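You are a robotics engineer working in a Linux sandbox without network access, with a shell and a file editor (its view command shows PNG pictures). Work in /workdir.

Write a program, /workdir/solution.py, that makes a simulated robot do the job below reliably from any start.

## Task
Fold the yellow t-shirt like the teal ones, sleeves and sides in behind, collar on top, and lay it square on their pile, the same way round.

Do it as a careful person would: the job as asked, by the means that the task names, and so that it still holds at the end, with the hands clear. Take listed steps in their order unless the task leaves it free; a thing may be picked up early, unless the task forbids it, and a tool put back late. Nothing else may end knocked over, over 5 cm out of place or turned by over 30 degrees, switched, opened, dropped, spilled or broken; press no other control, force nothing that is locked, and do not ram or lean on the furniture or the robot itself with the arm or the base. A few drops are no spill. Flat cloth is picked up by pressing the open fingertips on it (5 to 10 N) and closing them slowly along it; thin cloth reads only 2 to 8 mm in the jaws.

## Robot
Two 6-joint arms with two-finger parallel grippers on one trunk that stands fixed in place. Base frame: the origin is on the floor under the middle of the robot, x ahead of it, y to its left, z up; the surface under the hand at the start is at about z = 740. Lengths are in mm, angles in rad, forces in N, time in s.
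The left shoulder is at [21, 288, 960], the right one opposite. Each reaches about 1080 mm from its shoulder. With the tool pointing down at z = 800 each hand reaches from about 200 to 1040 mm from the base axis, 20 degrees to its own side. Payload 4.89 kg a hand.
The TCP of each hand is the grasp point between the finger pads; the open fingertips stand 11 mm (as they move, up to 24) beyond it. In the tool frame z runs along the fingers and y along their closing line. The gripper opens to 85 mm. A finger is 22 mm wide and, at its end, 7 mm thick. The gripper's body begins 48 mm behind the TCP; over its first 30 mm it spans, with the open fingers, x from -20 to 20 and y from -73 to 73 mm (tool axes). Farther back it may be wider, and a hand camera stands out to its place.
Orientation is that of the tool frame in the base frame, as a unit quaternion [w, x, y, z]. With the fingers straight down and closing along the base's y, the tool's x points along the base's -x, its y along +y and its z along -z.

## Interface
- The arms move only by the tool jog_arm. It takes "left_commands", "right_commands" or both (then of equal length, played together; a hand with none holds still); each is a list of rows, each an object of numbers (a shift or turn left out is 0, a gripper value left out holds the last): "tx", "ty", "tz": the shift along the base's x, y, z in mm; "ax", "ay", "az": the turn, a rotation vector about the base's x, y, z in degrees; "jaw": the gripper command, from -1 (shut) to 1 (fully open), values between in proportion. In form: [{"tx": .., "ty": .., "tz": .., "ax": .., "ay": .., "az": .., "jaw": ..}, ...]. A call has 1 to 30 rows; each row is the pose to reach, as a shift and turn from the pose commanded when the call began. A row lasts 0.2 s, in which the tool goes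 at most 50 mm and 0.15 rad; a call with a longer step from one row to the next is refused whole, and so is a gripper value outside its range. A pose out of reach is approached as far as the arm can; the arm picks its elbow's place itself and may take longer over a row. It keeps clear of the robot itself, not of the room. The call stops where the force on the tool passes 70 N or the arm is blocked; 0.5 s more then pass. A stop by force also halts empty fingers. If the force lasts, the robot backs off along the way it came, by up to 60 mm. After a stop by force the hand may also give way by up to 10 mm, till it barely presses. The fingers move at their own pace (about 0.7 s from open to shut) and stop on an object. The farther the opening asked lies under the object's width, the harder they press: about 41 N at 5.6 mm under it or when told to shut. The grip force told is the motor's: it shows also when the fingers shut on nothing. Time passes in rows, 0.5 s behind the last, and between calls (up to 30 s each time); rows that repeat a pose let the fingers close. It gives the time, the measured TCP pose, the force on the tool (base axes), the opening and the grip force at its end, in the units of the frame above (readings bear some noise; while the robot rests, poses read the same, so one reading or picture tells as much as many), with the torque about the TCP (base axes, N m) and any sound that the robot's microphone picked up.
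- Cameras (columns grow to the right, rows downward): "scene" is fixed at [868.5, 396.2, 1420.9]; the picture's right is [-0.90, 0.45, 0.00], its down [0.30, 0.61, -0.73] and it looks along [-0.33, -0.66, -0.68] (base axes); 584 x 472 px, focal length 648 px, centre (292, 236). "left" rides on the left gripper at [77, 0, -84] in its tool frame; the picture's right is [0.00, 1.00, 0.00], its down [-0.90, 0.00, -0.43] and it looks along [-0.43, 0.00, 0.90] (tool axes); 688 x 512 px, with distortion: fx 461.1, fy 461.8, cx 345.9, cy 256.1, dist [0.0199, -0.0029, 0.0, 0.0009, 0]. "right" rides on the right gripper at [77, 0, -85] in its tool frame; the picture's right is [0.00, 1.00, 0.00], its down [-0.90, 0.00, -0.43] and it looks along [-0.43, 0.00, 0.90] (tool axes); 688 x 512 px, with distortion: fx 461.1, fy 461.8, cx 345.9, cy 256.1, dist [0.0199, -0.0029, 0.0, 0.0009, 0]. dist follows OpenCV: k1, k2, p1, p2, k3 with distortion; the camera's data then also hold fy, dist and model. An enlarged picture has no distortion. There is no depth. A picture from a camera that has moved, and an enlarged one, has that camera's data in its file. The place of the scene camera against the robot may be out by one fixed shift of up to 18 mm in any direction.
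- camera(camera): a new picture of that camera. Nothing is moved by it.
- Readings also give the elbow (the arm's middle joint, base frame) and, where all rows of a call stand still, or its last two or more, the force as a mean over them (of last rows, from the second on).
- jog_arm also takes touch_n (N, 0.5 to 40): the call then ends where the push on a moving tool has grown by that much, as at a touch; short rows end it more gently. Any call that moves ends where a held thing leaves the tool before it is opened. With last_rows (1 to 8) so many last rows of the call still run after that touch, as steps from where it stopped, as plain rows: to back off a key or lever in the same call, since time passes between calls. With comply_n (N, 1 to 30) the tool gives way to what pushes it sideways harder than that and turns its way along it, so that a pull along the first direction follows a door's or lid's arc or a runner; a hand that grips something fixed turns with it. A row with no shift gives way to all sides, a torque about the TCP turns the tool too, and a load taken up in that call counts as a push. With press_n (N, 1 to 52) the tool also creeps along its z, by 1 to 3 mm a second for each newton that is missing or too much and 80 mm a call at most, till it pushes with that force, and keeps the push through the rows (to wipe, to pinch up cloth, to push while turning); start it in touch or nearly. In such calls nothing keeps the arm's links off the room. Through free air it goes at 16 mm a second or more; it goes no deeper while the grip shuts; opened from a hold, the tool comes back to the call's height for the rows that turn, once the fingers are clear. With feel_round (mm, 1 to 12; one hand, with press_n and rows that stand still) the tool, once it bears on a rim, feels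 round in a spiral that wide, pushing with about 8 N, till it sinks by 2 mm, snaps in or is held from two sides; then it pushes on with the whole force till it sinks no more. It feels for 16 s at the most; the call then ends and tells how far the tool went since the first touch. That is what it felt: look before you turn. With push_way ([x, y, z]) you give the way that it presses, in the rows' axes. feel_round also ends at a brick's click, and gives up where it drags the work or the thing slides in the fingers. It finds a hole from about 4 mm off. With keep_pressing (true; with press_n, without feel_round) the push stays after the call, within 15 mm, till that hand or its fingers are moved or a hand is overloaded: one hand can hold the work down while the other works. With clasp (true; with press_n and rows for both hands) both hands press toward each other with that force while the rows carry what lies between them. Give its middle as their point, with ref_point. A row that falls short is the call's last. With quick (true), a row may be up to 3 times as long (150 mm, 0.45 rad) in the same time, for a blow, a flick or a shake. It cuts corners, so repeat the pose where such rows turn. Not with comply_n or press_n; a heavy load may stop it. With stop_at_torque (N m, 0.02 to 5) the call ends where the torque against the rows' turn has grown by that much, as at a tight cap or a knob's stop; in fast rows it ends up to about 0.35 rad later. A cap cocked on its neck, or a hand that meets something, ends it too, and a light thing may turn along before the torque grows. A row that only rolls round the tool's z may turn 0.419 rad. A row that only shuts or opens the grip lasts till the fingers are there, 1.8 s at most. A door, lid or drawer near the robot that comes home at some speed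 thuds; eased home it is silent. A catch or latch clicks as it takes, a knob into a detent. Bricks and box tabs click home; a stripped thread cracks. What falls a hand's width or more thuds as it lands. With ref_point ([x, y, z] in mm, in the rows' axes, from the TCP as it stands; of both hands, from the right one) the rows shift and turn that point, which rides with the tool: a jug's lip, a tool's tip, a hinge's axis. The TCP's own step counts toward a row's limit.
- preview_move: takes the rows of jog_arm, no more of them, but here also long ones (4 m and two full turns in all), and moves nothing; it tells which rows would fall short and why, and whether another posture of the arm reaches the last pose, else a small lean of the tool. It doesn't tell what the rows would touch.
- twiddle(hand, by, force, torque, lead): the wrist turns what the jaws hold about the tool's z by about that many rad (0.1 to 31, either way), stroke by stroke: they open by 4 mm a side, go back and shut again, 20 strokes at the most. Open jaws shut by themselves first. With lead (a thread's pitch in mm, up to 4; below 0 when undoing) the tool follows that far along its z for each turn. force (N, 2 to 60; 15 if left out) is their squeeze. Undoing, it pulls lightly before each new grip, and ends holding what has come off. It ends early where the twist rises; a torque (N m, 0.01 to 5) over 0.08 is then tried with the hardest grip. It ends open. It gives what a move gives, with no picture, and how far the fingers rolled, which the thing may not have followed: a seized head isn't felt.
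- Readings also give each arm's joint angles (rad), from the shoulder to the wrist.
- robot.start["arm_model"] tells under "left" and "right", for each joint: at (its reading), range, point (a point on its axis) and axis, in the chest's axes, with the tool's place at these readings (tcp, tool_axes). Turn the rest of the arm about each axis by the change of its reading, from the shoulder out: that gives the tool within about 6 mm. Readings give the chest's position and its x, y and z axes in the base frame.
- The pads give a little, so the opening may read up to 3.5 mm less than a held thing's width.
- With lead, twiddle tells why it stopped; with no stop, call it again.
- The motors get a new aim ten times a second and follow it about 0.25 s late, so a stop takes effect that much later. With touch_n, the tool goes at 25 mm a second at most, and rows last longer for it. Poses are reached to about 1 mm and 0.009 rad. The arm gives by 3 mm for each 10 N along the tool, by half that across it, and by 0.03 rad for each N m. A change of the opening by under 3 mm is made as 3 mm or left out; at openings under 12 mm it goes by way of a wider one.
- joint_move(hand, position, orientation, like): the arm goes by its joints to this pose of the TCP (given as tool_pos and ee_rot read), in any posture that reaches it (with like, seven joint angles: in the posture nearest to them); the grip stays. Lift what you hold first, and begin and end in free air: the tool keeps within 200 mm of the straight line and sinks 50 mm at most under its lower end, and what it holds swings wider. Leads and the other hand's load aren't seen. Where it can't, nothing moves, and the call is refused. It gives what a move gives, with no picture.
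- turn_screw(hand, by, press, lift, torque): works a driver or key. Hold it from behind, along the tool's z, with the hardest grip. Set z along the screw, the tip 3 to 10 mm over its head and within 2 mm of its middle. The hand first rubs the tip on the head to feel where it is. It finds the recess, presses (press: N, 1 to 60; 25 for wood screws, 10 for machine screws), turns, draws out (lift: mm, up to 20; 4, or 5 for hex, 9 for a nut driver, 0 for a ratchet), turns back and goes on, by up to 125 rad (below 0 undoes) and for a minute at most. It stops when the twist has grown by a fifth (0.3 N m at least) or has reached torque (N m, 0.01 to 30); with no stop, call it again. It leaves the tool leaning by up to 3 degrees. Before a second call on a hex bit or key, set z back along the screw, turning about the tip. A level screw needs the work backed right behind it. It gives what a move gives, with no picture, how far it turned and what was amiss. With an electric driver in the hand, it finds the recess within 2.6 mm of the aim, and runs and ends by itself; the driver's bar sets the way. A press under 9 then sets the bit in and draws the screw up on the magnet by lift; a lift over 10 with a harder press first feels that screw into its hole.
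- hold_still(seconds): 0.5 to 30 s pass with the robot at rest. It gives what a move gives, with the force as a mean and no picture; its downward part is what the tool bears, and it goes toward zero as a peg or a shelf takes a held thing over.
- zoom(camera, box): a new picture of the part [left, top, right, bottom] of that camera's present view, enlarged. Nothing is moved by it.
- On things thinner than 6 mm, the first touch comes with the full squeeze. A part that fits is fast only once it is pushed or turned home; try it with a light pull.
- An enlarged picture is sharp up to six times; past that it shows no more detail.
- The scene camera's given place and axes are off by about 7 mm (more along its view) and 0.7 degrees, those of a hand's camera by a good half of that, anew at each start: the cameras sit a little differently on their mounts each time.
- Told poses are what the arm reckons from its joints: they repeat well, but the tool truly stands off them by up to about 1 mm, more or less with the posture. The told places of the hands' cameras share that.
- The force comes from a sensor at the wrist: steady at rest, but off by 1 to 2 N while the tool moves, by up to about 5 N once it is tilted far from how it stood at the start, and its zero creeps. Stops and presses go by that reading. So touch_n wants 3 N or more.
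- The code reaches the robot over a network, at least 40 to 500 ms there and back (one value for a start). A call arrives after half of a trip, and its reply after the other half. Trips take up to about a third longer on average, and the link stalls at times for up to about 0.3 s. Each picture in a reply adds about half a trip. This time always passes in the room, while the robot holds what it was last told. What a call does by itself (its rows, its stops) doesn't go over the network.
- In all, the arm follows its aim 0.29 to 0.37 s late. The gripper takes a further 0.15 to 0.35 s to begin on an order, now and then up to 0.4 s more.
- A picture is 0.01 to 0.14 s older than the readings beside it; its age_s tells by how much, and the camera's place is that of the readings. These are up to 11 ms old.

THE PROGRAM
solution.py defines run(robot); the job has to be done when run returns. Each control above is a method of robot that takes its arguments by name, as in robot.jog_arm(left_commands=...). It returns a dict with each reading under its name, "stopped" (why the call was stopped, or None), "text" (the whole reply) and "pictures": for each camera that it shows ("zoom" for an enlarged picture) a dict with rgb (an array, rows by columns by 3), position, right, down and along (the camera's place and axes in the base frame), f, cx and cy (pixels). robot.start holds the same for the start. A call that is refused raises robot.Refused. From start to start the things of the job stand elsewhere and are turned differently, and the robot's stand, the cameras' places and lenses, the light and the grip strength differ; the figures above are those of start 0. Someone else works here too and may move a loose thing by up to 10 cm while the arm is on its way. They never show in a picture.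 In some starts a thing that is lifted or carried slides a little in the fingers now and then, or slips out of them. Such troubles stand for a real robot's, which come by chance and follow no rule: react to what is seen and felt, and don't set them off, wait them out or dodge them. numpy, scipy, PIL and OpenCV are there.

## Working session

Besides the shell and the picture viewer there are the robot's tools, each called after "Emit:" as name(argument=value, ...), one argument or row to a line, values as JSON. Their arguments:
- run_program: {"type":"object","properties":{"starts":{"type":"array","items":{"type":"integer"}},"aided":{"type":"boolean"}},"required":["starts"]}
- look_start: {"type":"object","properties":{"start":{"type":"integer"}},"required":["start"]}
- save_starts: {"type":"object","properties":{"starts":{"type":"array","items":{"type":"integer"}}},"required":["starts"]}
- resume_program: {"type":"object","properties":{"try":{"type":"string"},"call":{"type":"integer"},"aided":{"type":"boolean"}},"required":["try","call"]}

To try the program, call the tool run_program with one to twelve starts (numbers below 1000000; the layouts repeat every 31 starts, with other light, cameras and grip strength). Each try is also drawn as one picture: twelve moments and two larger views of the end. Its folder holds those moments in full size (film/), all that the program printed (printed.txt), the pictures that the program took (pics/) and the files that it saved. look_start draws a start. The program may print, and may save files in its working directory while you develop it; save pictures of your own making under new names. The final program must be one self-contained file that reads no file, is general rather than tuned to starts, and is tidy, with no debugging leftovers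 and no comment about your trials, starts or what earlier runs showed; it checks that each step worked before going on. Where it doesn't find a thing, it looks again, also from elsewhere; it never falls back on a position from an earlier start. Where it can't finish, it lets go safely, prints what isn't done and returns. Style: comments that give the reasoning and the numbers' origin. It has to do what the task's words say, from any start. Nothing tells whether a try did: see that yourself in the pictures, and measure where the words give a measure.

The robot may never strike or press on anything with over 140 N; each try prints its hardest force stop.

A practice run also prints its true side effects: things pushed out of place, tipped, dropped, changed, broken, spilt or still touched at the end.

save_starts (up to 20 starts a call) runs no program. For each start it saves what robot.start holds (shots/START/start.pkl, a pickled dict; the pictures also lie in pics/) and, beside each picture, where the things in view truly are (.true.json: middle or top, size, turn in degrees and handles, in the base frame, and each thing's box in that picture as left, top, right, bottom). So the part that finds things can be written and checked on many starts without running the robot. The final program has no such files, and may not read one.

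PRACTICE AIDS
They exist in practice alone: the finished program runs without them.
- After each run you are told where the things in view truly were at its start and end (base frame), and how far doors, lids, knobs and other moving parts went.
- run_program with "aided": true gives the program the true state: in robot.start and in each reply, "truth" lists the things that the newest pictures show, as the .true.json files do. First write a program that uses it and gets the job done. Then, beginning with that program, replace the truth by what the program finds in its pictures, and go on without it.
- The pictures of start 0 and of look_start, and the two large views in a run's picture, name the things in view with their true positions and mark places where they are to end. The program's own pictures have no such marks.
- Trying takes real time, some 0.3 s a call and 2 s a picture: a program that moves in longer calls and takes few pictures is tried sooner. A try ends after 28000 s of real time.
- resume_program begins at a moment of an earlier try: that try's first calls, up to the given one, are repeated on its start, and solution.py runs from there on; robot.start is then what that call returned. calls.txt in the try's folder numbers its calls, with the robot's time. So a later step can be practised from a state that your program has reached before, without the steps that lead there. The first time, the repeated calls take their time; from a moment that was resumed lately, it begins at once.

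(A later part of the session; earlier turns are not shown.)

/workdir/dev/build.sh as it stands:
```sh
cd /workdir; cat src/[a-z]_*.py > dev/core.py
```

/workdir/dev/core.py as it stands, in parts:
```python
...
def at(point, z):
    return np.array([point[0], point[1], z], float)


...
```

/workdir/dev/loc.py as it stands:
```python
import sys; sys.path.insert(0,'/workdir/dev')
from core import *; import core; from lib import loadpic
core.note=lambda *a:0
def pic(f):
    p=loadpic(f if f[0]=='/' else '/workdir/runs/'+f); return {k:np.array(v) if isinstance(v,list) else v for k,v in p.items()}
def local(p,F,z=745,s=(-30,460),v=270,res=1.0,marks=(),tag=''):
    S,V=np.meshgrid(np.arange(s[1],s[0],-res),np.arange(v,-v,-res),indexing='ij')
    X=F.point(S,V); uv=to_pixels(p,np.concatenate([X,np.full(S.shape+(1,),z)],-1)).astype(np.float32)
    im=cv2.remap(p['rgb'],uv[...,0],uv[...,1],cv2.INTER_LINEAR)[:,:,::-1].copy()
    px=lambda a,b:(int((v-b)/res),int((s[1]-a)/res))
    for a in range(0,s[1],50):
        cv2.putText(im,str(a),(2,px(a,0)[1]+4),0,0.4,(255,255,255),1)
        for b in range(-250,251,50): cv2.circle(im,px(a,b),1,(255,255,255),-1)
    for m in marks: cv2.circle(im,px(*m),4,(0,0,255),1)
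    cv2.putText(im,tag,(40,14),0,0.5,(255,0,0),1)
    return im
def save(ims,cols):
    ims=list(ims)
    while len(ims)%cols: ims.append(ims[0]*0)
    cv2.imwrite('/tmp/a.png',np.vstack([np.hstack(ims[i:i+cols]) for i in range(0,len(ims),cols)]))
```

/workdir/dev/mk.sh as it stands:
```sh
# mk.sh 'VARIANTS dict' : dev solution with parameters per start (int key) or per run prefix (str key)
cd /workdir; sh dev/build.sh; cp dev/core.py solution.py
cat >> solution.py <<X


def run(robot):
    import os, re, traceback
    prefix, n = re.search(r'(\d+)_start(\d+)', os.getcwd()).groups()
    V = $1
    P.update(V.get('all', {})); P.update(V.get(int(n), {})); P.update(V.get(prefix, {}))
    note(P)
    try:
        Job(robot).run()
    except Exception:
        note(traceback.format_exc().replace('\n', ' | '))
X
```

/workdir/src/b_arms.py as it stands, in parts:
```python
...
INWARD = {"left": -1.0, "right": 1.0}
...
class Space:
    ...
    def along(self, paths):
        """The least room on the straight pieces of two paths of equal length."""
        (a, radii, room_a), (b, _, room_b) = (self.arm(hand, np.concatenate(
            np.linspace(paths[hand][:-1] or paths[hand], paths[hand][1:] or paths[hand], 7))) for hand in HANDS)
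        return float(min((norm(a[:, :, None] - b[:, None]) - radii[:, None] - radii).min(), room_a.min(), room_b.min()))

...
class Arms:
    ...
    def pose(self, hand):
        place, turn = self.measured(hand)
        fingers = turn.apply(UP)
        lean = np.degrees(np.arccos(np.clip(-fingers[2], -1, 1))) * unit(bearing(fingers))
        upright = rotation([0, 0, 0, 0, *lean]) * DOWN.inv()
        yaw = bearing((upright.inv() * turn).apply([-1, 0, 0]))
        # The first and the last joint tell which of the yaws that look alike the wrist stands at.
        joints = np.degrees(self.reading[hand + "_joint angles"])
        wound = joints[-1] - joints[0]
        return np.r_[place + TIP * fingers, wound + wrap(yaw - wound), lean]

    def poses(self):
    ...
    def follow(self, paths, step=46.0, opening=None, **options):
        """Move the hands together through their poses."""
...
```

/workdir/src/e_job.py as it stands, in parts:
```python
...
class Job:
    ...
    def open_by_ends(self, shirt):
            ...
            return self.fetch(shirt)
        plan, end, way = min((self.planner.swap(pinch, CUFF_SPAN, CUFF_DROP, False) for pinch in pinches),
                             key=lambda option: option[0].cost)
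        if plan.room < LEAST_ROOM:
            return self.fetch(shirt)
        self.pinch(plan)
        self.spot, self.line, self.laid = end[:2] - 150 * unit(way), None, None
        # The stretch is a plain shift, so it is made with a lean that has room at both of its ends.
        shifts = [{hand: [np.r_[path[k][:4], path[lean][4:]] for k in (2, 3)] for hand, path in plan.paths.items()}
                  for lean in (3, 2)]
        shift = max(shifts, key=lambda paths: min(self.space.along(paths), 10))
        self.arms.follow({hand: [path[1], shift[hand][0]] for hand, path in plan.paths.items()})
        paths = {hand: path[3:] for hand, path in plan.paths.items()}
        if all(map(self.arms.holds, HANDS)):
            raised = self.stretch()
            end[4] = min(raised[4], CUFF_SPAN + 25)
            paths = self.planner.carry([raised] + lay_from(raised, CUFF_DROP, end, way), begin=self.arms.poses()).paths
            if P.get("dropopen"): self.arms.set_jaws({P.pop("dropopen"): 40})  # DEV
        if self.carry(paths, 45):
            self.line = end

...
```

```bash
cd /workdir; cat dev/dry.py; cat dev/res.py; cat dev/seq.py; cat dev/data.py | head -60
```

```text
import sys,os,time,glob,re; sys.path.insert(0,'/workdir/dev')
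import core; from core import *; from data import D; from fake import Fake; from lib import loadpic
def pic(f):
    p=loadpic('/workdir/runs/'+f); return {k:np.array(v) if isinstance(v,list) else v for k,v in p.items()}
def moved(p,o,h,o2,h2):
    R=Rotation.from_rotvec([0,0,h2-h],degrees=True); q=dict(p)
    q['position']=R.apply(p['position']-at(o,0))+at(o2,0)
    for k in ('right','down','along'): q[k]=R.apply(p[k])
    return q
LAID=(pic('006_start62/pics/013_right.png'),[744,-259],182)
ST=[(pic(f'016_start11/pics/{k}_right.png'),[767.17,-171.61],179.75) for k in ('059','077','097','114')]
DONE=(pic(sorted(glob.glob('/workdir/runs/019_start11/pics/*t.png'))[-1][14:]),[481.57,185.42],-20.16)
def dry(n,par={},verbose=False):
    core.P.clear(); core.P.update(par); rng=np.random.default_rng(n+par.get('seed',0)*100); out=[]
    def note(*a):
        t=re.sub(r"np.float\d+|array|(?<=\.\d)\d+","",' '.join(map(str,a)).replace('\n',''))
        if verbose or a[0] in ('SETBACK','swap','FETCH'): print('   ',t[:260])
        if a[0]=='plan': out.append(f'{a[1]}/{a[2]}')
        if a[0]=='way' and a[2]<3: out.append(f'(w{a[1]}:{a[2]})')
        if a[0]=='benches': out.append(str([x[0] for x in a[1:]]))
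    core.note=note
    d=D(n); f=Fake(n); j=Job(f); f.space=j.space; S=dict(pic=d['heap'],q=list(d['survey']),k=0)
    def shot(c):
        if S['q']: return View(S['q'].pop(0))
        return View(d['pile'] if S.get('pile') else S['pic'])
    j.shot=shot; TableMap.outdated=lambda s,v:False
    fp=j.find_pile
    def find_pile(): S['pile']=1; fp(); S['pile']=0
    j.find_pile=find_pile
    def wrapm(name,after):
        m=getattr(j,name)
        def g(*a,**k): r=m(*a,**k); after(); return r
        setattr(j,name,g)
    def laid():
        if j.line is None: S['pic']=moved(*LAID,j.planner.benches[0][1].point(100,0),90); return
        way=bearing(j.line[:2]-j.spot); S['pic']=moved(*LAID,j.line[:2]-305*unit(way)+rng.normal(0,14,2),way+rng.normal(0,4))
    def flat():
        B=[b for _,b in j.planner.benches if norm(j.spot-b.point(212,0))<5]
        if not B: S['pic']=moved(*LAID,j.spot+212*unit(S['way']),S['way']+180); return
        S['F']=B[0].origin+rng.normal(0,8,2),B[0].heading+rng.normal(0,2); out.append(f'{B[0].origin} {B[0].heading}'); S['pic']=moved(*ST[0],*S['F']); S['k']=0
    ps=Planner.swap
    def plan_swap(*a): r=ps(*a); S['way']=r[2]; return r
    Planner.swap=plan_swap
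    def fold(): S['k']+=1; S['pic']=moved(*ST[S['k']],*S['F'])
    def done(): S['pic']=moved(*DONE,j.pile.centre,j.pile.frame.heading)
    wrapm('open_by_ends',laid); wrapm('spread',flat); wrapm('turn_over',fold); wrapm('stack',done)
    def stretch():
        s=between(*(j.arms.pose(h)[:2] for h in HANDS),j.arms.pose('left')[2]); s[4]=rng.uniform(465,520)
        j.arms.follow({h:[np.r_[hand_point(s,h),j.arms.pose(h)[2:]]] for h in HANDS}); s[4]-=32; return s
    j.stretch=stretch; core.P.setdefault('steps',8)
    t=time.time()
    try: r=j.run()
    finally: Planner.swap=ps
    print(n,'worst',round(f.worst),'robot s',round(f.t),'cpu',round(time.time()-t),r,*out,flush=True)
if __name__=='__main__':
    for n in eval(sys.argv[1]): dry(n,eval(sys.argv[2]) if len(sys.argv)>2 else {},len(sys.argv)>3)
import sys,glob,re,os; sys.path.insert(0,'/workdir/dev')
from loc import *; from data import PILE
# res.py "glob ..." [cols]: the last look at the pile, rectified, with the true pile box, and the last scene picture
ims=[]
for g in sys.argv[1].split():
  for r in sorted(glob.glob(f'/workdir/runs/{g}')):
    n=int(r.split('start')[-1].split('_')[0]); x,y,a=PILE[n%31]; c=np.array([x,y]); F=Frame(c,a+90)
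    fs=[f for f in sorted(glob.glob(r+'/pics/*t.png')) if pic(f)['position'][2]>1100]
    if not fs: continue
    p=pic(fs[-1]); S,V=np.meshgrid(np.arange(160,-160,-1.),np.arange(150,-150,-1.),indexing='ij')
    uv=to_pixels(p,np.concatenate([F.point(S,V),np.full(S.shape+(1,),792.)],-1)).astype(np.float32)
    im=cv2.remap(p['rgb'],uv[...,0],uv[...,1],cv2.INTER_LINEAR)[:,:,::-1].copy()
    cv2.rectangle(im,(150-94,160-114),(150+94,160+114),(255,255,255),1); cv2.putText(im,os.path.basename(r),(3,14),0,0.5,(255,0,0),1)
    ims.append(im)
    if len(sys.argv)>3:
        sc=sorted(glob.glob(r+'/pics/*scene.png'))[-1]; q=pic(sc); u=to_pixels(q,np.r_[c,780]).astype(int); big=cv2.copyMakeBorder(cv2.imread(sc),600,600,600,600,0)
        u=np.clip(u,-400,900)+600; ims.append(cv2.resize(big[u[1]-128:u[1]+128,u[0]-120:u[0]+120],(300,320)))
save(ims,int(sys.argv[2]) if len(sys.argv)>2 else 6)
import sys,glob,cv2,numpy as np,os; sys.path.insert(0,'/workdir/dev')
from loc import *
# seq.py PREFIX starts width cols [first]: all overview looks after the survey, as top views (x up, y left) round the shirt
w=int(sys.argv[3]); cols=int(sys.argv[4]); ims=[]; first=int(sys.argv[5]) if len(sys.argv)>5 else 8
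for n in eval(sys.argv[2]):
    r=sorted(glob.glob(f'/workdir/runs/{sys.argv[1]}*_start{n}'))[-1]; row=[]
    fs=[f for f in sorted(glob.glob(r+'/pics/*t.png')) if pic(f)['position'][2]>1130]
    fs=[f for f in fs if not os.path.basename(f).startswith('000')][first:]
    for f in fs:
        p=pic(f); sh=View(p).shirt()
        if not sh: continue
        c=sh.centre; X,Y=np.meshgrid(c[0]-np.linspace(-320,320,w),c[1]-np.linspace(-320,320,w),indexing='ij')
        uv=to_pixels(p,np.stack([X,Y,0*X+745],-1)).astype(np.float32)
        im=cv2.remap(cv2.GaussianBlur(p['rgb'],(0,0),0.7),uv[...,0],uv[...,1],cv2.INTER_LINEAR)[:,:,::-1].copy()
        cv2.putText(im,f'{n} {os.path.basename(f)[:3]} {c.round().astype(int).tolist()}',(3,14),0,0.45,(255,0,0),1); row.append(im)
    ims+=row+[row[0]*0]*(-len(row)%cols)
save(ims,cols)
import sys,glob,pickle,json; sys.path.insert(0,'/workdir/dev')
def D(n): return pickle.load(open(glob.glob(f'/workdir/runs/0[01][901]_start{n}/d.pkl')[0],'rb'))
# upper teal shirt: x,y,yaw
PILE={0:(634,206,-97),1:(458,144,-74),2:(383,160,-89),3:(532,175,-88),4:(393,241,-99),5:(399,3,-87),6:(396,519,-76),7:(477,267,-81),8:(429,145,-123),9:(482,176,-63),10:(368,184,-66),11:(483,187,-111),12:(410,-3,-63),13:(570,145,-95),14:(507,213,-67),15:(515,460,-80),16:(331,213,-89),17:(423,209,-89),18:(506,480,-103),19:(493,-57,-104),20:(398,193,-82),21:(411,508,-69),22:(558,110,-81),23:(412,134,-97),24:(459,345,-77),25:(484,227,-93),26:(537,125,-57),27:(373,345,-84),28:(477,38,-101),29:(360,211,-81),30:(412,297,-88)}
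```

```bash
cd /workdir; python -c "
import pickle,glob,numpy as np
f=sorted(glob.glob('shots/*/start.pkl'))[0]; print(f)
s=pickle.load(open(f,'rb'))
for h in ('left','right'):
    m=s['arm_model'][h]; print(h, s[h+'_joint angles'], s[h+'_ee_rot'])
    if isinstance(m,dict):
        for k,v in m.items():
            if isinstance(v,list) and isinstance(v[0],dict):
                for j in v: print('  ',j)
            else: print('  ',k,v)
"; cat dev/fake.py
```

```text
shots/0/start.pkl
left [0.286, 0.155, 0.0, 1.691, 1.848, 1.571, 0.286] [0.0, 0.0, 1.0, 0.0]
   at [0.28623, 0.15603, 0.0, 1.6914, 1.84778, 1.57045, 0.28658]
   range [[-2.96706, 2.96706], [-1.65806, 1.95477], [0.0, 0.0], [0.03491, 2.86234], [-1.15192, 4.76475], [-2.96706, 2.96706], [-3.05433, 3.05433]]
   point [[60.0, 420.0, 0.0], [21.0, 287.6, 0.0], [21.0, 287.6, 0.0], [121.4, 394.6, 419.8], [483.2, 288.1, 312.8], [447.3, 166.3, 312.8], [543.2, 138.0, 212.8]]
   axis [[0.0, 0.0, -1.0], [0.2824, 0.9593, 0.0], [0.0, 0.0, 0.0], [0.2824, 0.9593, 0.0], [-0.2824, -0.9593, 0.0], [0.9593, -0.2824, 0.0004], [-0.0003, 0.0004, 1.0]]
   slides [False, False, False, False, False, False, False]
   tcp [543.3, 138.0, 70.8]
   tool_axes [[-1.0, -0.0003, -0.0003], [-0.0003, 1.0, -0.0004], [0.0003, -0.0004, -1.0]]
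right [0.084, 0.106, 0.0, 1.791, 1.895, 1.571, 0.086] [-0.001, 0.001, 1.0, 0.0]
   at [0.08325, 0.10559, 0.0, 1.79106, 1.89525, 1.5701, 0.08482]
   range [[-2.96706, 2.96706], [-1.65806, 1.95477], [0.0, 0.0], [0.03491, 2.86234], [-1.15192, 4.76475], [-2.96706, 2.96706], [-3.05433, 3.05433]]
   point [[60.0, -420.0, 0.0], [48.5, -282.5, 0.0], [48.5, -282.5, 0.0], [104.1, -409.3, 422.6], [474.2, -378.4, 297.1], [463.6, -251.8, 297.1], [563.1, -243.4, 197.0]]
   axis [[0.0, 0.0, 1.0], [-0.0832, 0.9965, 0.0], [0.0, 0.0, 0.0], [-0.0832, 0.9965, 0.0], [0.0832, -0.9965, 0.0], [-0.9965, -0.0832, 0.0014], [-0.0015, 0.0006, -1.0]]
   slides [False, False, False, False, False, False, False]
   tcp [562.9, -243.3, 54.9]
   tool_axes [[-1.0, 0.0014, 0.0015], [0.0014, 1.0, 0.0006], [-0.0015, 0.0006, -1.0]]
"kinematic stand-in for the robot: checks row limits and room, no cloth"
import sys,pickle; sys.path.insert(0,'/workdir/dev')
import core; from core import *
class Fake:
    class Refused(Exception): pass
    def __init__(s,n):
        s.start=pickle.load(open(f'/workdir/shots/{n}/start.pkl','rb')); s.st=dict(s.start); s.worst=99; s.t=0; s.space=Space(); s.a=Arms(s,s.space); s.a.reading=s.st
    def jog_arm(s,**kw):
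        B={h:s.a.measured(h) for h in HANDS}; n=len(kw.get('left_commands') or kw['right_commands']); assert n<=30; s.t+=0.2*n+0.7
        for i in range(n):
            for h in HANDS:
                if h+'_commands' not in kw: continue
                r=kw[h+'_commands'][i]; p=B[h][0]+[r.get(k,0) for k in ('tx','ty','tz')]; R=Rotation.from_rotvec([r.get(k,0) for k in ('ax','ay','az')],degrees=True)*B[h][1]
                p0,R0=s.a.measured(h); q=3 if kw.get('quick') else 1; assert norm(p-p0)<=50*q and (R*R0.inv()).magnitude()<=0.15*q,(norm(p-p0),(R*R0.inv()).magnitude())
                s.st[h+'_tool_pos']=p; s.st[h+'_ee_rot']=np.roll(R.as_quat(),1)
                s.st[h+'_joint angles']=[0,0,0,0,0,0,np.radians(s.a.pose(h)[3])]
                if 'jaw' in r: s.st[h+'_width']=max(3,(r['jaw']+1)*42.5)
            rm=s.space.pair(*(s.a.pose(h)[None] for h in HANDS))[0,0]; s.worst=min(s.worst,rm)
            if rm<-5:
                import traceback
                print('   LOW',round(rm),[f.name for f in traceback.extract_stack()[-6:-2]],i,n,[(np.round(s.a.pose(h)).astype(int).tolist(),round(arm_shape(h,s.a.pose(h)[None])[2][0])) for h in HANDS])
        return dict(s.st)
    def preview_move(s,**kw):
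        assert len(kw['left_commands'])<=30
        return dict(text='every row is in reach')
    def camera(s,camera): return s.start
```

```bash
cd /workdir; python - <<'E'
import re
def sub(f,a,b):
    s=open(f).read(); assert s.count(a)==1,(f,a,s.count(a)); open(f,'w').write(s.replace(a,b))
sub('src/b_arms.py',"""        # The first and the last joint tell which of the yaws that look alike the wrist stands at.
        joints = np.degrees(self.reading[hand + "_joint angles"])
        wound = joints[-1] - joints[0]
""","""        # The first and the last joint tell which of the yaws that look alike the wrist stands at.
        # The two arms' axes are mirrored.
        joints = np.degrees(self.reading[hand + "_joint angles"])
        wound = INWARD[hand] * (joints[0] - joints[-1])
""")
sub('dev/fake.py',"np.radians(s.a.pose(h)[3])]","-INWARD[h]*np.radians(s.a.pose(h)[3])]")
sub('src/e_job.py',"""        shifts = [{hand: [np.r_[path[k][:4], path[lean][4:]] for k in (2, 3)] for hand, path in plan.paths.items()}
                  for lean in (3, 2)]
        shift = max(shifts, key=lambda paths: min(self.space.along(paths), 10))
        self.arms.follow({hand: [path[1], shift[hand][0]] for hand, path in plan.paths.items()})
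""","""        lifts = [{hand: path[1:3] + [np.r_[path[k][:4], path[lean][4:]] for k in (2, 3)]
                  for hand, path in plan.paths.items()} for lean in (3, 2)]
        lift = max(lifts, key=lambda paths: min(self.space.along(paths), 10))
        self.arms.follow({hand: path[:-1] for hand, path in lift.items()})
""")
E
sh dev/build.sh; cd /tmp; export OMP_NUM_THREADS=1; (timeout 560 python /workdir/dev/dry.py "[26,0,1,2,3,4,6,7,8,9,10,11]" "{}" > /tmp/d1.txt 2>&1 &) ; timeout 560 python /workdir/dev/dry.py "[13,14,15,16,17,18,20,21,23,24,25,27]" "{}" > /tmp/d2.txt 2>&1; sleep 10; cat /tmp/d1.txt /tmp/d2.txt
```

```text
26 worst -4 robot s 160 cpu 28 [] [438, 524, 587, 1091] 134/-2 102/17 [860. 120.] 240.0 108/20 38/15 155/10 11/10
0 worst 2 robot s 146 cpu 24 [] [29, 31, 52] 82/14 22/10 [ 820. -140.] 180.0 19/9 (w12:2) 0/17 13/16 13/17
1 worst 7 robot s 149 cpu 49 [] [91, 93, 112, 119] 51/10 48/18 [ 800. -260.] 170.0 14/19 0/24 66/14 4/22
2 worst 0 robot s 150 cpu 45 [] [67, 72, 80, 83] 53/8 5/14 [720.  40.] 230.0 0/17 11/24 18/17 33/25
3 worst 11 robot s 142 cpu 44 [] [42, 53, 56, 67] 62/22 16/18 [ 760. -240.] 170.0 0/24 0/24 45/15 4/24
4 worst 8 robot s 144 cpu 51 [] [38, 39, 43, 44] 64/14 8/15 [ 720. -220.] 160.0 0/24 0/24 0/28 49/15
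6 worst 7 robot s 148 cpu 53 [] [83, 83, 83, 86] 74/17 0/46 [700. -40.] 180.0 0/24 0/17 0/28 160/16
7 worst 8 robot s 144 cpu 54 [] [26, 32, 33, 41] 51/10 32/12 [ 780. -180.] 170.0 0/24 0/24 5/12 37/8
8 worst 4 robot s 150 cpu 39 [] [96, 104, 108, 112] 51/10 70/18 [740.  20.] 230.0 6/14 11/23 25/11 19/14
9 worst 11 robot s 151 cpu 45 [] [67, 78, 90, 93] 66/11 47/13 [ 800. -240.] 170.0 16/13 0/24 62/12 0/29
10 worst 12 robot s 148 cpu 48 [] [26, 39, 40, 46] 58/8 16/24 [ 780. -200.] 170.0 0/24 0/24 26/12 21/16
11 worst 7 robot s 148 cpu 44 [] [52, 55, 68, 81] 66/11 23/14 [ 780. -180.] 180.0 25/18 0/24 38/24 12/15
13 worst 7 robot s 149 cpu 31 [] [67, 86, 90, 117] 68/20 27/25 [ 780. -200.] 180.0 39/16 13/19 45/14 0/41
14 worst 1 robot s 142 cpu 48 [] [35, 49, 50, 66] 72/11 38/14 [ 780. -220.] 170.0 0/24 0/24 32/14 18/17
15 worst 12 robot s 150 cpu 50 [] [58, 60, 64, 64] 147/14 0/46 [740. -40.] 180.0 0/23 0/24 0/28 106/16
16 worst 6 robot s 152 cpu 48 [] [31, 32, 38, 49] 51/15 6/16 [ 820. -100.] 180.0 21/23 0/23 0/22 57/23
17 worst 7 robot s 148 cpu 50 [] [39, 43, 43, 58] 68/22 3/24 [ 780. -160.] 180.0 19/16 0/24 28/19 29/13
18 worst 9 robot s 147 cpu 53 [] [47, 47, 50, 50] 154/18 0/44 [780.   0.] 180.0 0/19 8/14 0/28 85/14
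20 worst 9 robot s 142 cpu 50 [] [41, 44, 52, 54] 37/17 18/21 [ 780. -220.] 170.0 0/24 0/24 38/12 30/34
21 worst 3 robot s 143 cpu 47 [] [85, 85, 86, 88] 135/15 0/24 [800. -40.] 180.0 0/23 0/24 0/28 167/3
23 worst 7 robot s 143 cpu 46 [] [98, 100, 102, 103] 51/10 54/19 [ 760. -300.] 160.0 2/14 0/24 114/13 23/32
24 worst 2 robot s 148 cpu 51 [] [31, 34, 34, 38] 116/13 0/46 [720. -60.] 180.0 0/24 0/24 13/18 56/17
25 worst 10 robot s 149 cpu 48 [] [27, 30, 36, 45] 85/11 35/16 [ 780. -200.] 170.0 0/24 0/24 22/15 19/17
```

```bash
cd /workdir; sh dev/mk.sh "{'all':dict(once=1,steps=13), 12:dict(sstep=85), 6:dict(sstep=85), 23:dict(sstep=85), 8:dict(sstep=85), 28:dict(sstep=85,lstep=70), 21:dict(sstep=85,lstep=70), 2:dict(sstep=85,lstep=70), 15:dict(sstep=85,lstep=70), 0:dict(redo=1,steps=18)}"
```

```text
(no output)
```

Emit:
run_program(
  starts=[5,19,26,0,12,6,23,8,28,21,2,15],
  aided=true,
)

```text
start 5: the program ran to its end; ended at 608 s after 359 calls; force stops 0; side effects: none; picture: runs/021_start5/film.png
truly, at the start (base frame, mm): yellow t-shirt middle [772.0, -113.0, 772.0], its own corners (two of the hem, then the upper outer ends) [[849.0, -92.0, 741.0], [779.0, -115.0, 741.0], [704.0, -26.0, 741.0], [841.0, -177.0, 741.0]], the middle of its top edge [685.0, -107.0, 745.0], 21% lying open; folded teal t-shirt middle [399.0, 3.0, 771.0], turned -87.0 degrees; folded teal t-shirt middle [408.0, 6.0, 750.0], turned -88.0 degrees
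truly, at the end (base frame, mm): yellow t-shirt middle [638.0, -208.0, 747.0], its own corners (two of the hem, then the upper outer ends) [[595.0, 0.0, 742.0], [763.0, -36.0, 766.0], [656.0, -308.0, 757.0], [489.0, -250.0, 741.0]], the middle of its top edge [615.0, -406.0, 742.0], 61% lying open; folded teal t-shirt middle [399.0, 3.0, 771.0], turned -87.0 degrees; folded teal t-shirt middle [408.0, 6.0, 750.0], turned -88.0 degrees
Setback: a move fell short: out of reach

start 19: the program ran to its end; ended at 270 s after 142 calls; force stops 0; side effects: none; picture: runs/021_start19/film.png
truly, at the start (base frame, mm): yellow t-shirt middle [809.0, -283.0, 772.0], its own corners (two of the hem, then the upper outer ends) [[888.0, -292.0, 741.0], [815.0, -288.0, 741.0], [776.0, -178.0, 741.0], [851.0, -368.0, 741.0]], the middle of its top edge [730.0, -248.0, 745.0], 20% lying open; folded teal t-shirt middle [493.0, -57.0, 771.0], turned -104.0 degrees; folded teal t-shirt middle [499.0, -61.0, 750.0], turned -105.0 degrees
truly, at the end (base frame, mm): yellow t-shirt middle [485.0, -49.0, 798.0], its own corners (two of the hem, then the upper outer ends) [[561.0, -35.0, 811.0], [548.0, -124.0, 789.0], [518.0, -10.0, 813.0], [505.0, -87.0, 799.0]], the middle of its top edge [600.0, -55.0, 783.0], 26% lying open; folded teal t-shirt middle [493.0, -57.0, 771.0], turned -104.0 degrees; folded teal t-shirt middle [499.0, -61.0, 750.0], turned -105.0 degrees

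start 26: the program ran to its end; ended at 390 s after 206 calls; force stops 0; side effects: none; picture: runs/021_start26/film.png
truly, at the start (base frame, mm): yellow t-shirt middle [811.0, 177.0, 772.0], its own corners (two of the hem, then the upper outer ends) [[866.0, 234.0, 741.0], [818.0, 179.0, 741.0], [708.0, 215.0, 741.0], [904.0, 158.0, 741.0]], the middle of its top edge [734.0, 136.0, 745.0], 20% lying open; folded teal t-shirt middle [537.0, 125.0, 771.0], turned -57.0 degrees; folded teal t-shirt middle [544.0, 125.0, 750.0], turned -59.0 degrees
truly, at the end (base frame, mm): yellow t-shirt middle [522.0, 123.0, 797.0], its own corners (two of the hem, then the upper outer ends) [[561.0, 223.0, 787.0], [627.0, 105.0, 790.0], [573.0, 78.0, 794.0], [560.0, 190.0, 789.0]], the middle of its top edge [628.0, 149.0, 785.0], 27% lying open; folded teal t-shirt middle [535.0, 126.0, 771.0], turned -56.0 degrees; folded teal t-shirt middle [544.0, 126.0, 750.0], turned -58.0 degrees
Setback: a move fell short: out of reach
Setback: a pinch took no cloth

start 0: the program ran to its end; ended at 279 s after 155 calls; force stops 0; side effects: none; picture: runs/021_start0/film.png
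truly, at the start (base frame, mm): yellow t-shirt middle [828.0, -100.0, 772.0], its own corners (two of the hem, then the upper outer ends) [[907.0, -106.0, 741.0], [834.0, -104.0, 741.0], [792.0, 5.0, 741.0], [871.0, -184.0, 741.0]], the middle of its top edge [748.0, -66.0, 745.0], 21% lying open; folded teal t-shirt middle [634.0, 206.0, 771.0], turned -97.0 degrees; folded teal t-shirt middle [640.0, 200.0, 750.0], turned -99.0 degrees
truly, at the end (base frame, mm): yellow t-shirt middle [609.0, 207.0, 795.0], its own corners (two of the hem, then the upper outer ends) [[738.0, 251.0, 792.0], [691.0, 152.0, 806.0], [616.0, 248.0, 802.0], [627.0, 183.0, 795.0]], the middle of its top edge [715.0, 190.0, 787.0], 27% lying open; folded teal t-shirt middle [634.0, 206.0, 771.0], turned -97.0 degrees
Setback: a pinch took no cloth

start 12: the program ran to its end; ended at 252 s after 119 calls; force stops 0; side effects: none; picture: runs/021_start12/film.png
truly, at the start (base frame, mm): yellow t-shirt middle [634.0, -207.0, 772.0], its own corners (two of the hem, then the upper outer ends) [[711.0, -224.0, 741.0], [639.0, -212.0, 741.0], [613.0, -99.0, 741.0], [666.0, -296.0, 741.0]], the middle of its top edge [559.0, -163.0, 745.0], 21% lying open; folded teal t-shirt middle [410.0, -3.0, 771.0], turned -63.0 degrees; folded teal t-shirt middle [415.0, -3.0, 750.0], turned -65.0 degrees
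truly, at the end (base frame, mm): yellow t-shirt middle [394.0, -6.0, 796.0], its own corners (two of the hem, then the upper outer ends) [[457.0, 116.0, 784.0], [486.0, 15.0, 803.0], [399.0, 44.0, 800.0], [450.0, -3.0, 795.0]], the middle of its top edge [493.0, 34.0, 790.0], 27% lying open; folded teal t-shirt middle [410.0, -3.0, 771.0], turned -63.0 degrees; folded teal t-shirt middle [415.0, -3.0, 750.0], turned -65.0 degrees

start 6: the program ran to its end; ended at 243 s after 132 calls; force stops 0; side effects: none; picture: runs/021_start6/film.png
truly, at the start (base frame, mm): yellow t-shirt middle [713.0, 275.0, 772.0], its own corners (two of the hem, then the upper outer ends) [[792.0, 265.0, 741.0], [719.0, 270.0, 741.0], [682.0, 380.0, 741.0], [754.0, 189.0, 741.0]], the middle of its top edge [635.0, 312.0, 745.0], 21% lying open; folded teal t-shirt middle [396.0, 519.0, 771.0], turned -76.0 degrees; folded teal t-shirt middle [404.0, 527.0, 750.0], turned -77.0 degrees
truly, at the end (base frame, mm): yellow t-shirt middle [377.0, 511.0, 797.0], its own corners (two of the hem, then the upper outer ends) [[459.0, 592.0, 784.0], [479.0, 506.0, 791.0], [373.0, 547.0, 808.0], [414.0, 493.0, 806.0]], the middle of its top edge [492.0, 527.0, 783.0], 27% lying open; folded teal t-shirt middle [396.0, 519.0, 771.0], turned -76.0 degrees; folded teal t-shirt middle [404.0, 527.0, 750.0], turned -77.0 degrees

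start 23: the program ran to its end; ended at 273 s after 119 calls; force stops 0; side effects: none; picture: runs/021_start23/film.png
truly, at the start (base frame, mm): yellow t-shirt middle [619.0, -80.0, 772.0], its own corners (two of the hem, then the upper outer ends) [[692.0, -49.0, 741.0], [627.0, -81.0, 741.0], [540.0, -3.0, 741.0], [697.0, -134.0, 741.0]], the middle of its top edge [533.0, -86.0, 745.0], 20% lying open; folded teal t-shirt middle [412.0, 134.0, 771.0], turned -97.0 degrees; folded teal t-shirt middle [418.0, 129.0, 750.0], turned -98.0 degrees
truly, at the end (base frame, mm): yellow t-shirt middle [395.0, 154.0, 797.0], its own corners (two of the hem, then the upper outer ends) [[487.0, 191.0, 797.0], [486.0, 87.0, 785.0], [407.0, 205.0, 808.0], [438.0, 110.0, 795.0]], the middle of its top edge [504.0, 168.0, 786.0], 26% lying open; folded teal t-shirt middle [412.0, 134.0, 771.0], turned -97.0 degrees; folded teal t-shirt middle [418.0, 129.0, 750.0], turned -98.0 degrees

start 8: the program ran to its end; ended at 283 s after 119 calls; force stops 0; side effects: none; picture: runs/021_start8/film.png
truly, at the start (base frame, mm): yellow t-shirt middle [676.0, -106.0, 772.0], its own corners (two of the hem, then the upper outer ends) [[750.0, -78.0, 741.0], [683.0, -107.0, 741.0], [600.0, -26.0, 741.0], [751.0, -163.0, 741.0]], the middle of its top edge [589.0, -109.0, 745.0], 20% lying open; folded teal t-shirt middle [429.0, 145.0, 771.0], turned -123.0 degrees; folded teal t-shirt middle [433.0, 146.0, 750.0], turned -124.0 degrees
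truly, at the end (base frame, mm): yellow t-shirt middle [427.0, 148.0, 798.0], its own corners (two of the hem, then the upper outer ends) [[548.0, 161.0, 786.0], [461.0, 82.0, 802.0], [477.0, 166.0, 808.0], [439.0, 109.0, 809.0]], the middle of its top edge [517.0, 73.0, 783.0], 27% lying open; folded teal t-shirt middle [429.0, 145.0, 771.0], turned -123.0 degrees; folded teal t-shirt middle [433.0, 146.0, 750.0], turned -124.0 degrees

start 28: the program ran to its end; ended at 669 s after 362 calls; force stops 0; side effects: none; picture: runs/021_start28/film.png
truly, at the start (base frame, mm): yellow t-shirt middle [714.0, -161.0, 772.0], its own corners (two of the hem, then the upper outer ends) [[792.0, -146.0, 741.0], [721.0, -163.0, 741.0], [652.0, -69.0, 741.0], [779.0, -230.0, 741.0]], the middle of its top edge [628.0, -149.0, 745.0], 20% lying open; folded teal t-shirt middle [477.0, 38.0, 771.0], turned -101.0 degrees; folded teal t-shirt middle [483.0, 32.0, 750.0], turned -102.0 degrees
truly, at the end (base frame, mm): yellow t-shirt middle [520.0, -266.0, 744.0], its own corners (two of the hem, then the upper outer ends) [[690.0, -88.0, 761.0], [746.0, -381.0, 763.0], [450.0, -517.0, 742.0], [370.0, -112.0, 755.0]], the middle of its top edge [326.0, -300.0, 742.0], 93% lying open; folded teal t-shirt middle [477.0, 38.0, 771.0], turned -101.0 degrees; folded teal t-shirt middle [483.0, 32.0, 750.0], turned -102.0 degrees

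start 21: the program ran to its end; ended at 249 s after 106 calls; force stops 0; side effects: none; picture: runs/021_start21/film.png
truly, at the start (base frame, mm): yellow t-shirt middle [750.0, 409.0, 772.0], its own corners (two of the hem, then the upper outer ends) [[827.0, 389.0, 741.0], [756.0, 404.0, 741.0], [733.0, 518.0, 741.0], [779.0, 319.0, 741.0]], the middle of its top edge [677.0, 456.0, 745.0], 21% lying open; folded teal t-shirt middle [411.0, 508.0, 771.0], turned -69.0 degrees; folded teal t-shirt middle [418.0, 511.0, 750.0], turned -70.0 degrees
truly, at the end (base frame, mm): yellow t-shirt middle [397.0, 509.0, 796.0], its own corners (two of the hem, then the upper outer ends) [[468.0, 581.0, 790.0], [499.0, 514.0, 795.0], [400.0, 520.0, 804.0], [441.0, 552.0, 809.0]], the middle of its top edge [508.0, 537.0, 789.0], 28% lying open; folded teal t-shirt middle [411.0, 508.0, 771.0], turned -69.0 degrees; folded teal t-shirt middle [418.0, 511.0, 750.0], turned -70.0 degrees

start 2: the program ran to its end; ended at 305 s after 119 calls; force stops 0; side effects: none; picture: runs/021_start2/film.png
truly, at the start (base frame, mm): yellow t-shirt middle [746.0, -135.0, 772.0], its own corners (two of the hem, then the upper outer ends) [[824.0, -122.0, 741.0], [753.0, -138.0, 741.0], [687.0, -41.0, 741.0], [808.0, -206.0, 741.0]], the middle of its top edge [660.0, -120.0, 745.0], 20% lying open; folded teal t-shirt middle [383.0, 160.0, 771.0], turned -89.0 degrees; folded teal t-shirt middle [390.0, 161.0, 750.0], turned -90.0 degrees
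truly, at the end (base frame, mm): yellow t-shirt middle [371.0, 165.0, 793.0], its own corners (two of the hem, then the upper outer ends) [[483.0, 264.0, 744.0], [483.0, 96.0, 791.0], [385.0, 212.0, 796.0], [414.0, 189.0, 793.0]], the middle of its top edge [474.0, 148.0, 794.0], 30% lying open; folded teal t-shirt middle [383.0, 160.0, 771.0], turned -89.0 degrees; folded teal t-shirt middle [390.0, 161.0, 750.0], turned -90.0 degrees

start 15: the program ran to its end; ended at 244 s after 106 calls; force stops 0; side effects: none; picture: runs/021_start15/film.png
truly, at the start (base frame, mm): yellow t-shirt middle [782.0, 288.0, 772.0], its own corners (two of the hem, then the upper outer ends) [[862.0, 287.0, 741.0], [789.0, 284.0, 741.0], [740.0, 390.0, 741.0], [831.0, 207.0, 741.0]], the middle of its top edge [700.0, 317.0, 745.0], 21% lying open; folded teal t-shirt middle [515.0, 460.0, 771.0], turned -80.0 degrees
truly, at the end (base frame, mm): yellow t-shirt middle [504.0, 459.0, 795.0], its own corners (two of the hem, then the upper outer ends) [[591.0, 535.0, 789.0], [607.0, 450.0, 792.0], [521.0, 497.0, 804.0], [547.0, 441.0, 793.0]], the middle of its top edge [618.0, 465.0, 784.0], 28% lying open
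```

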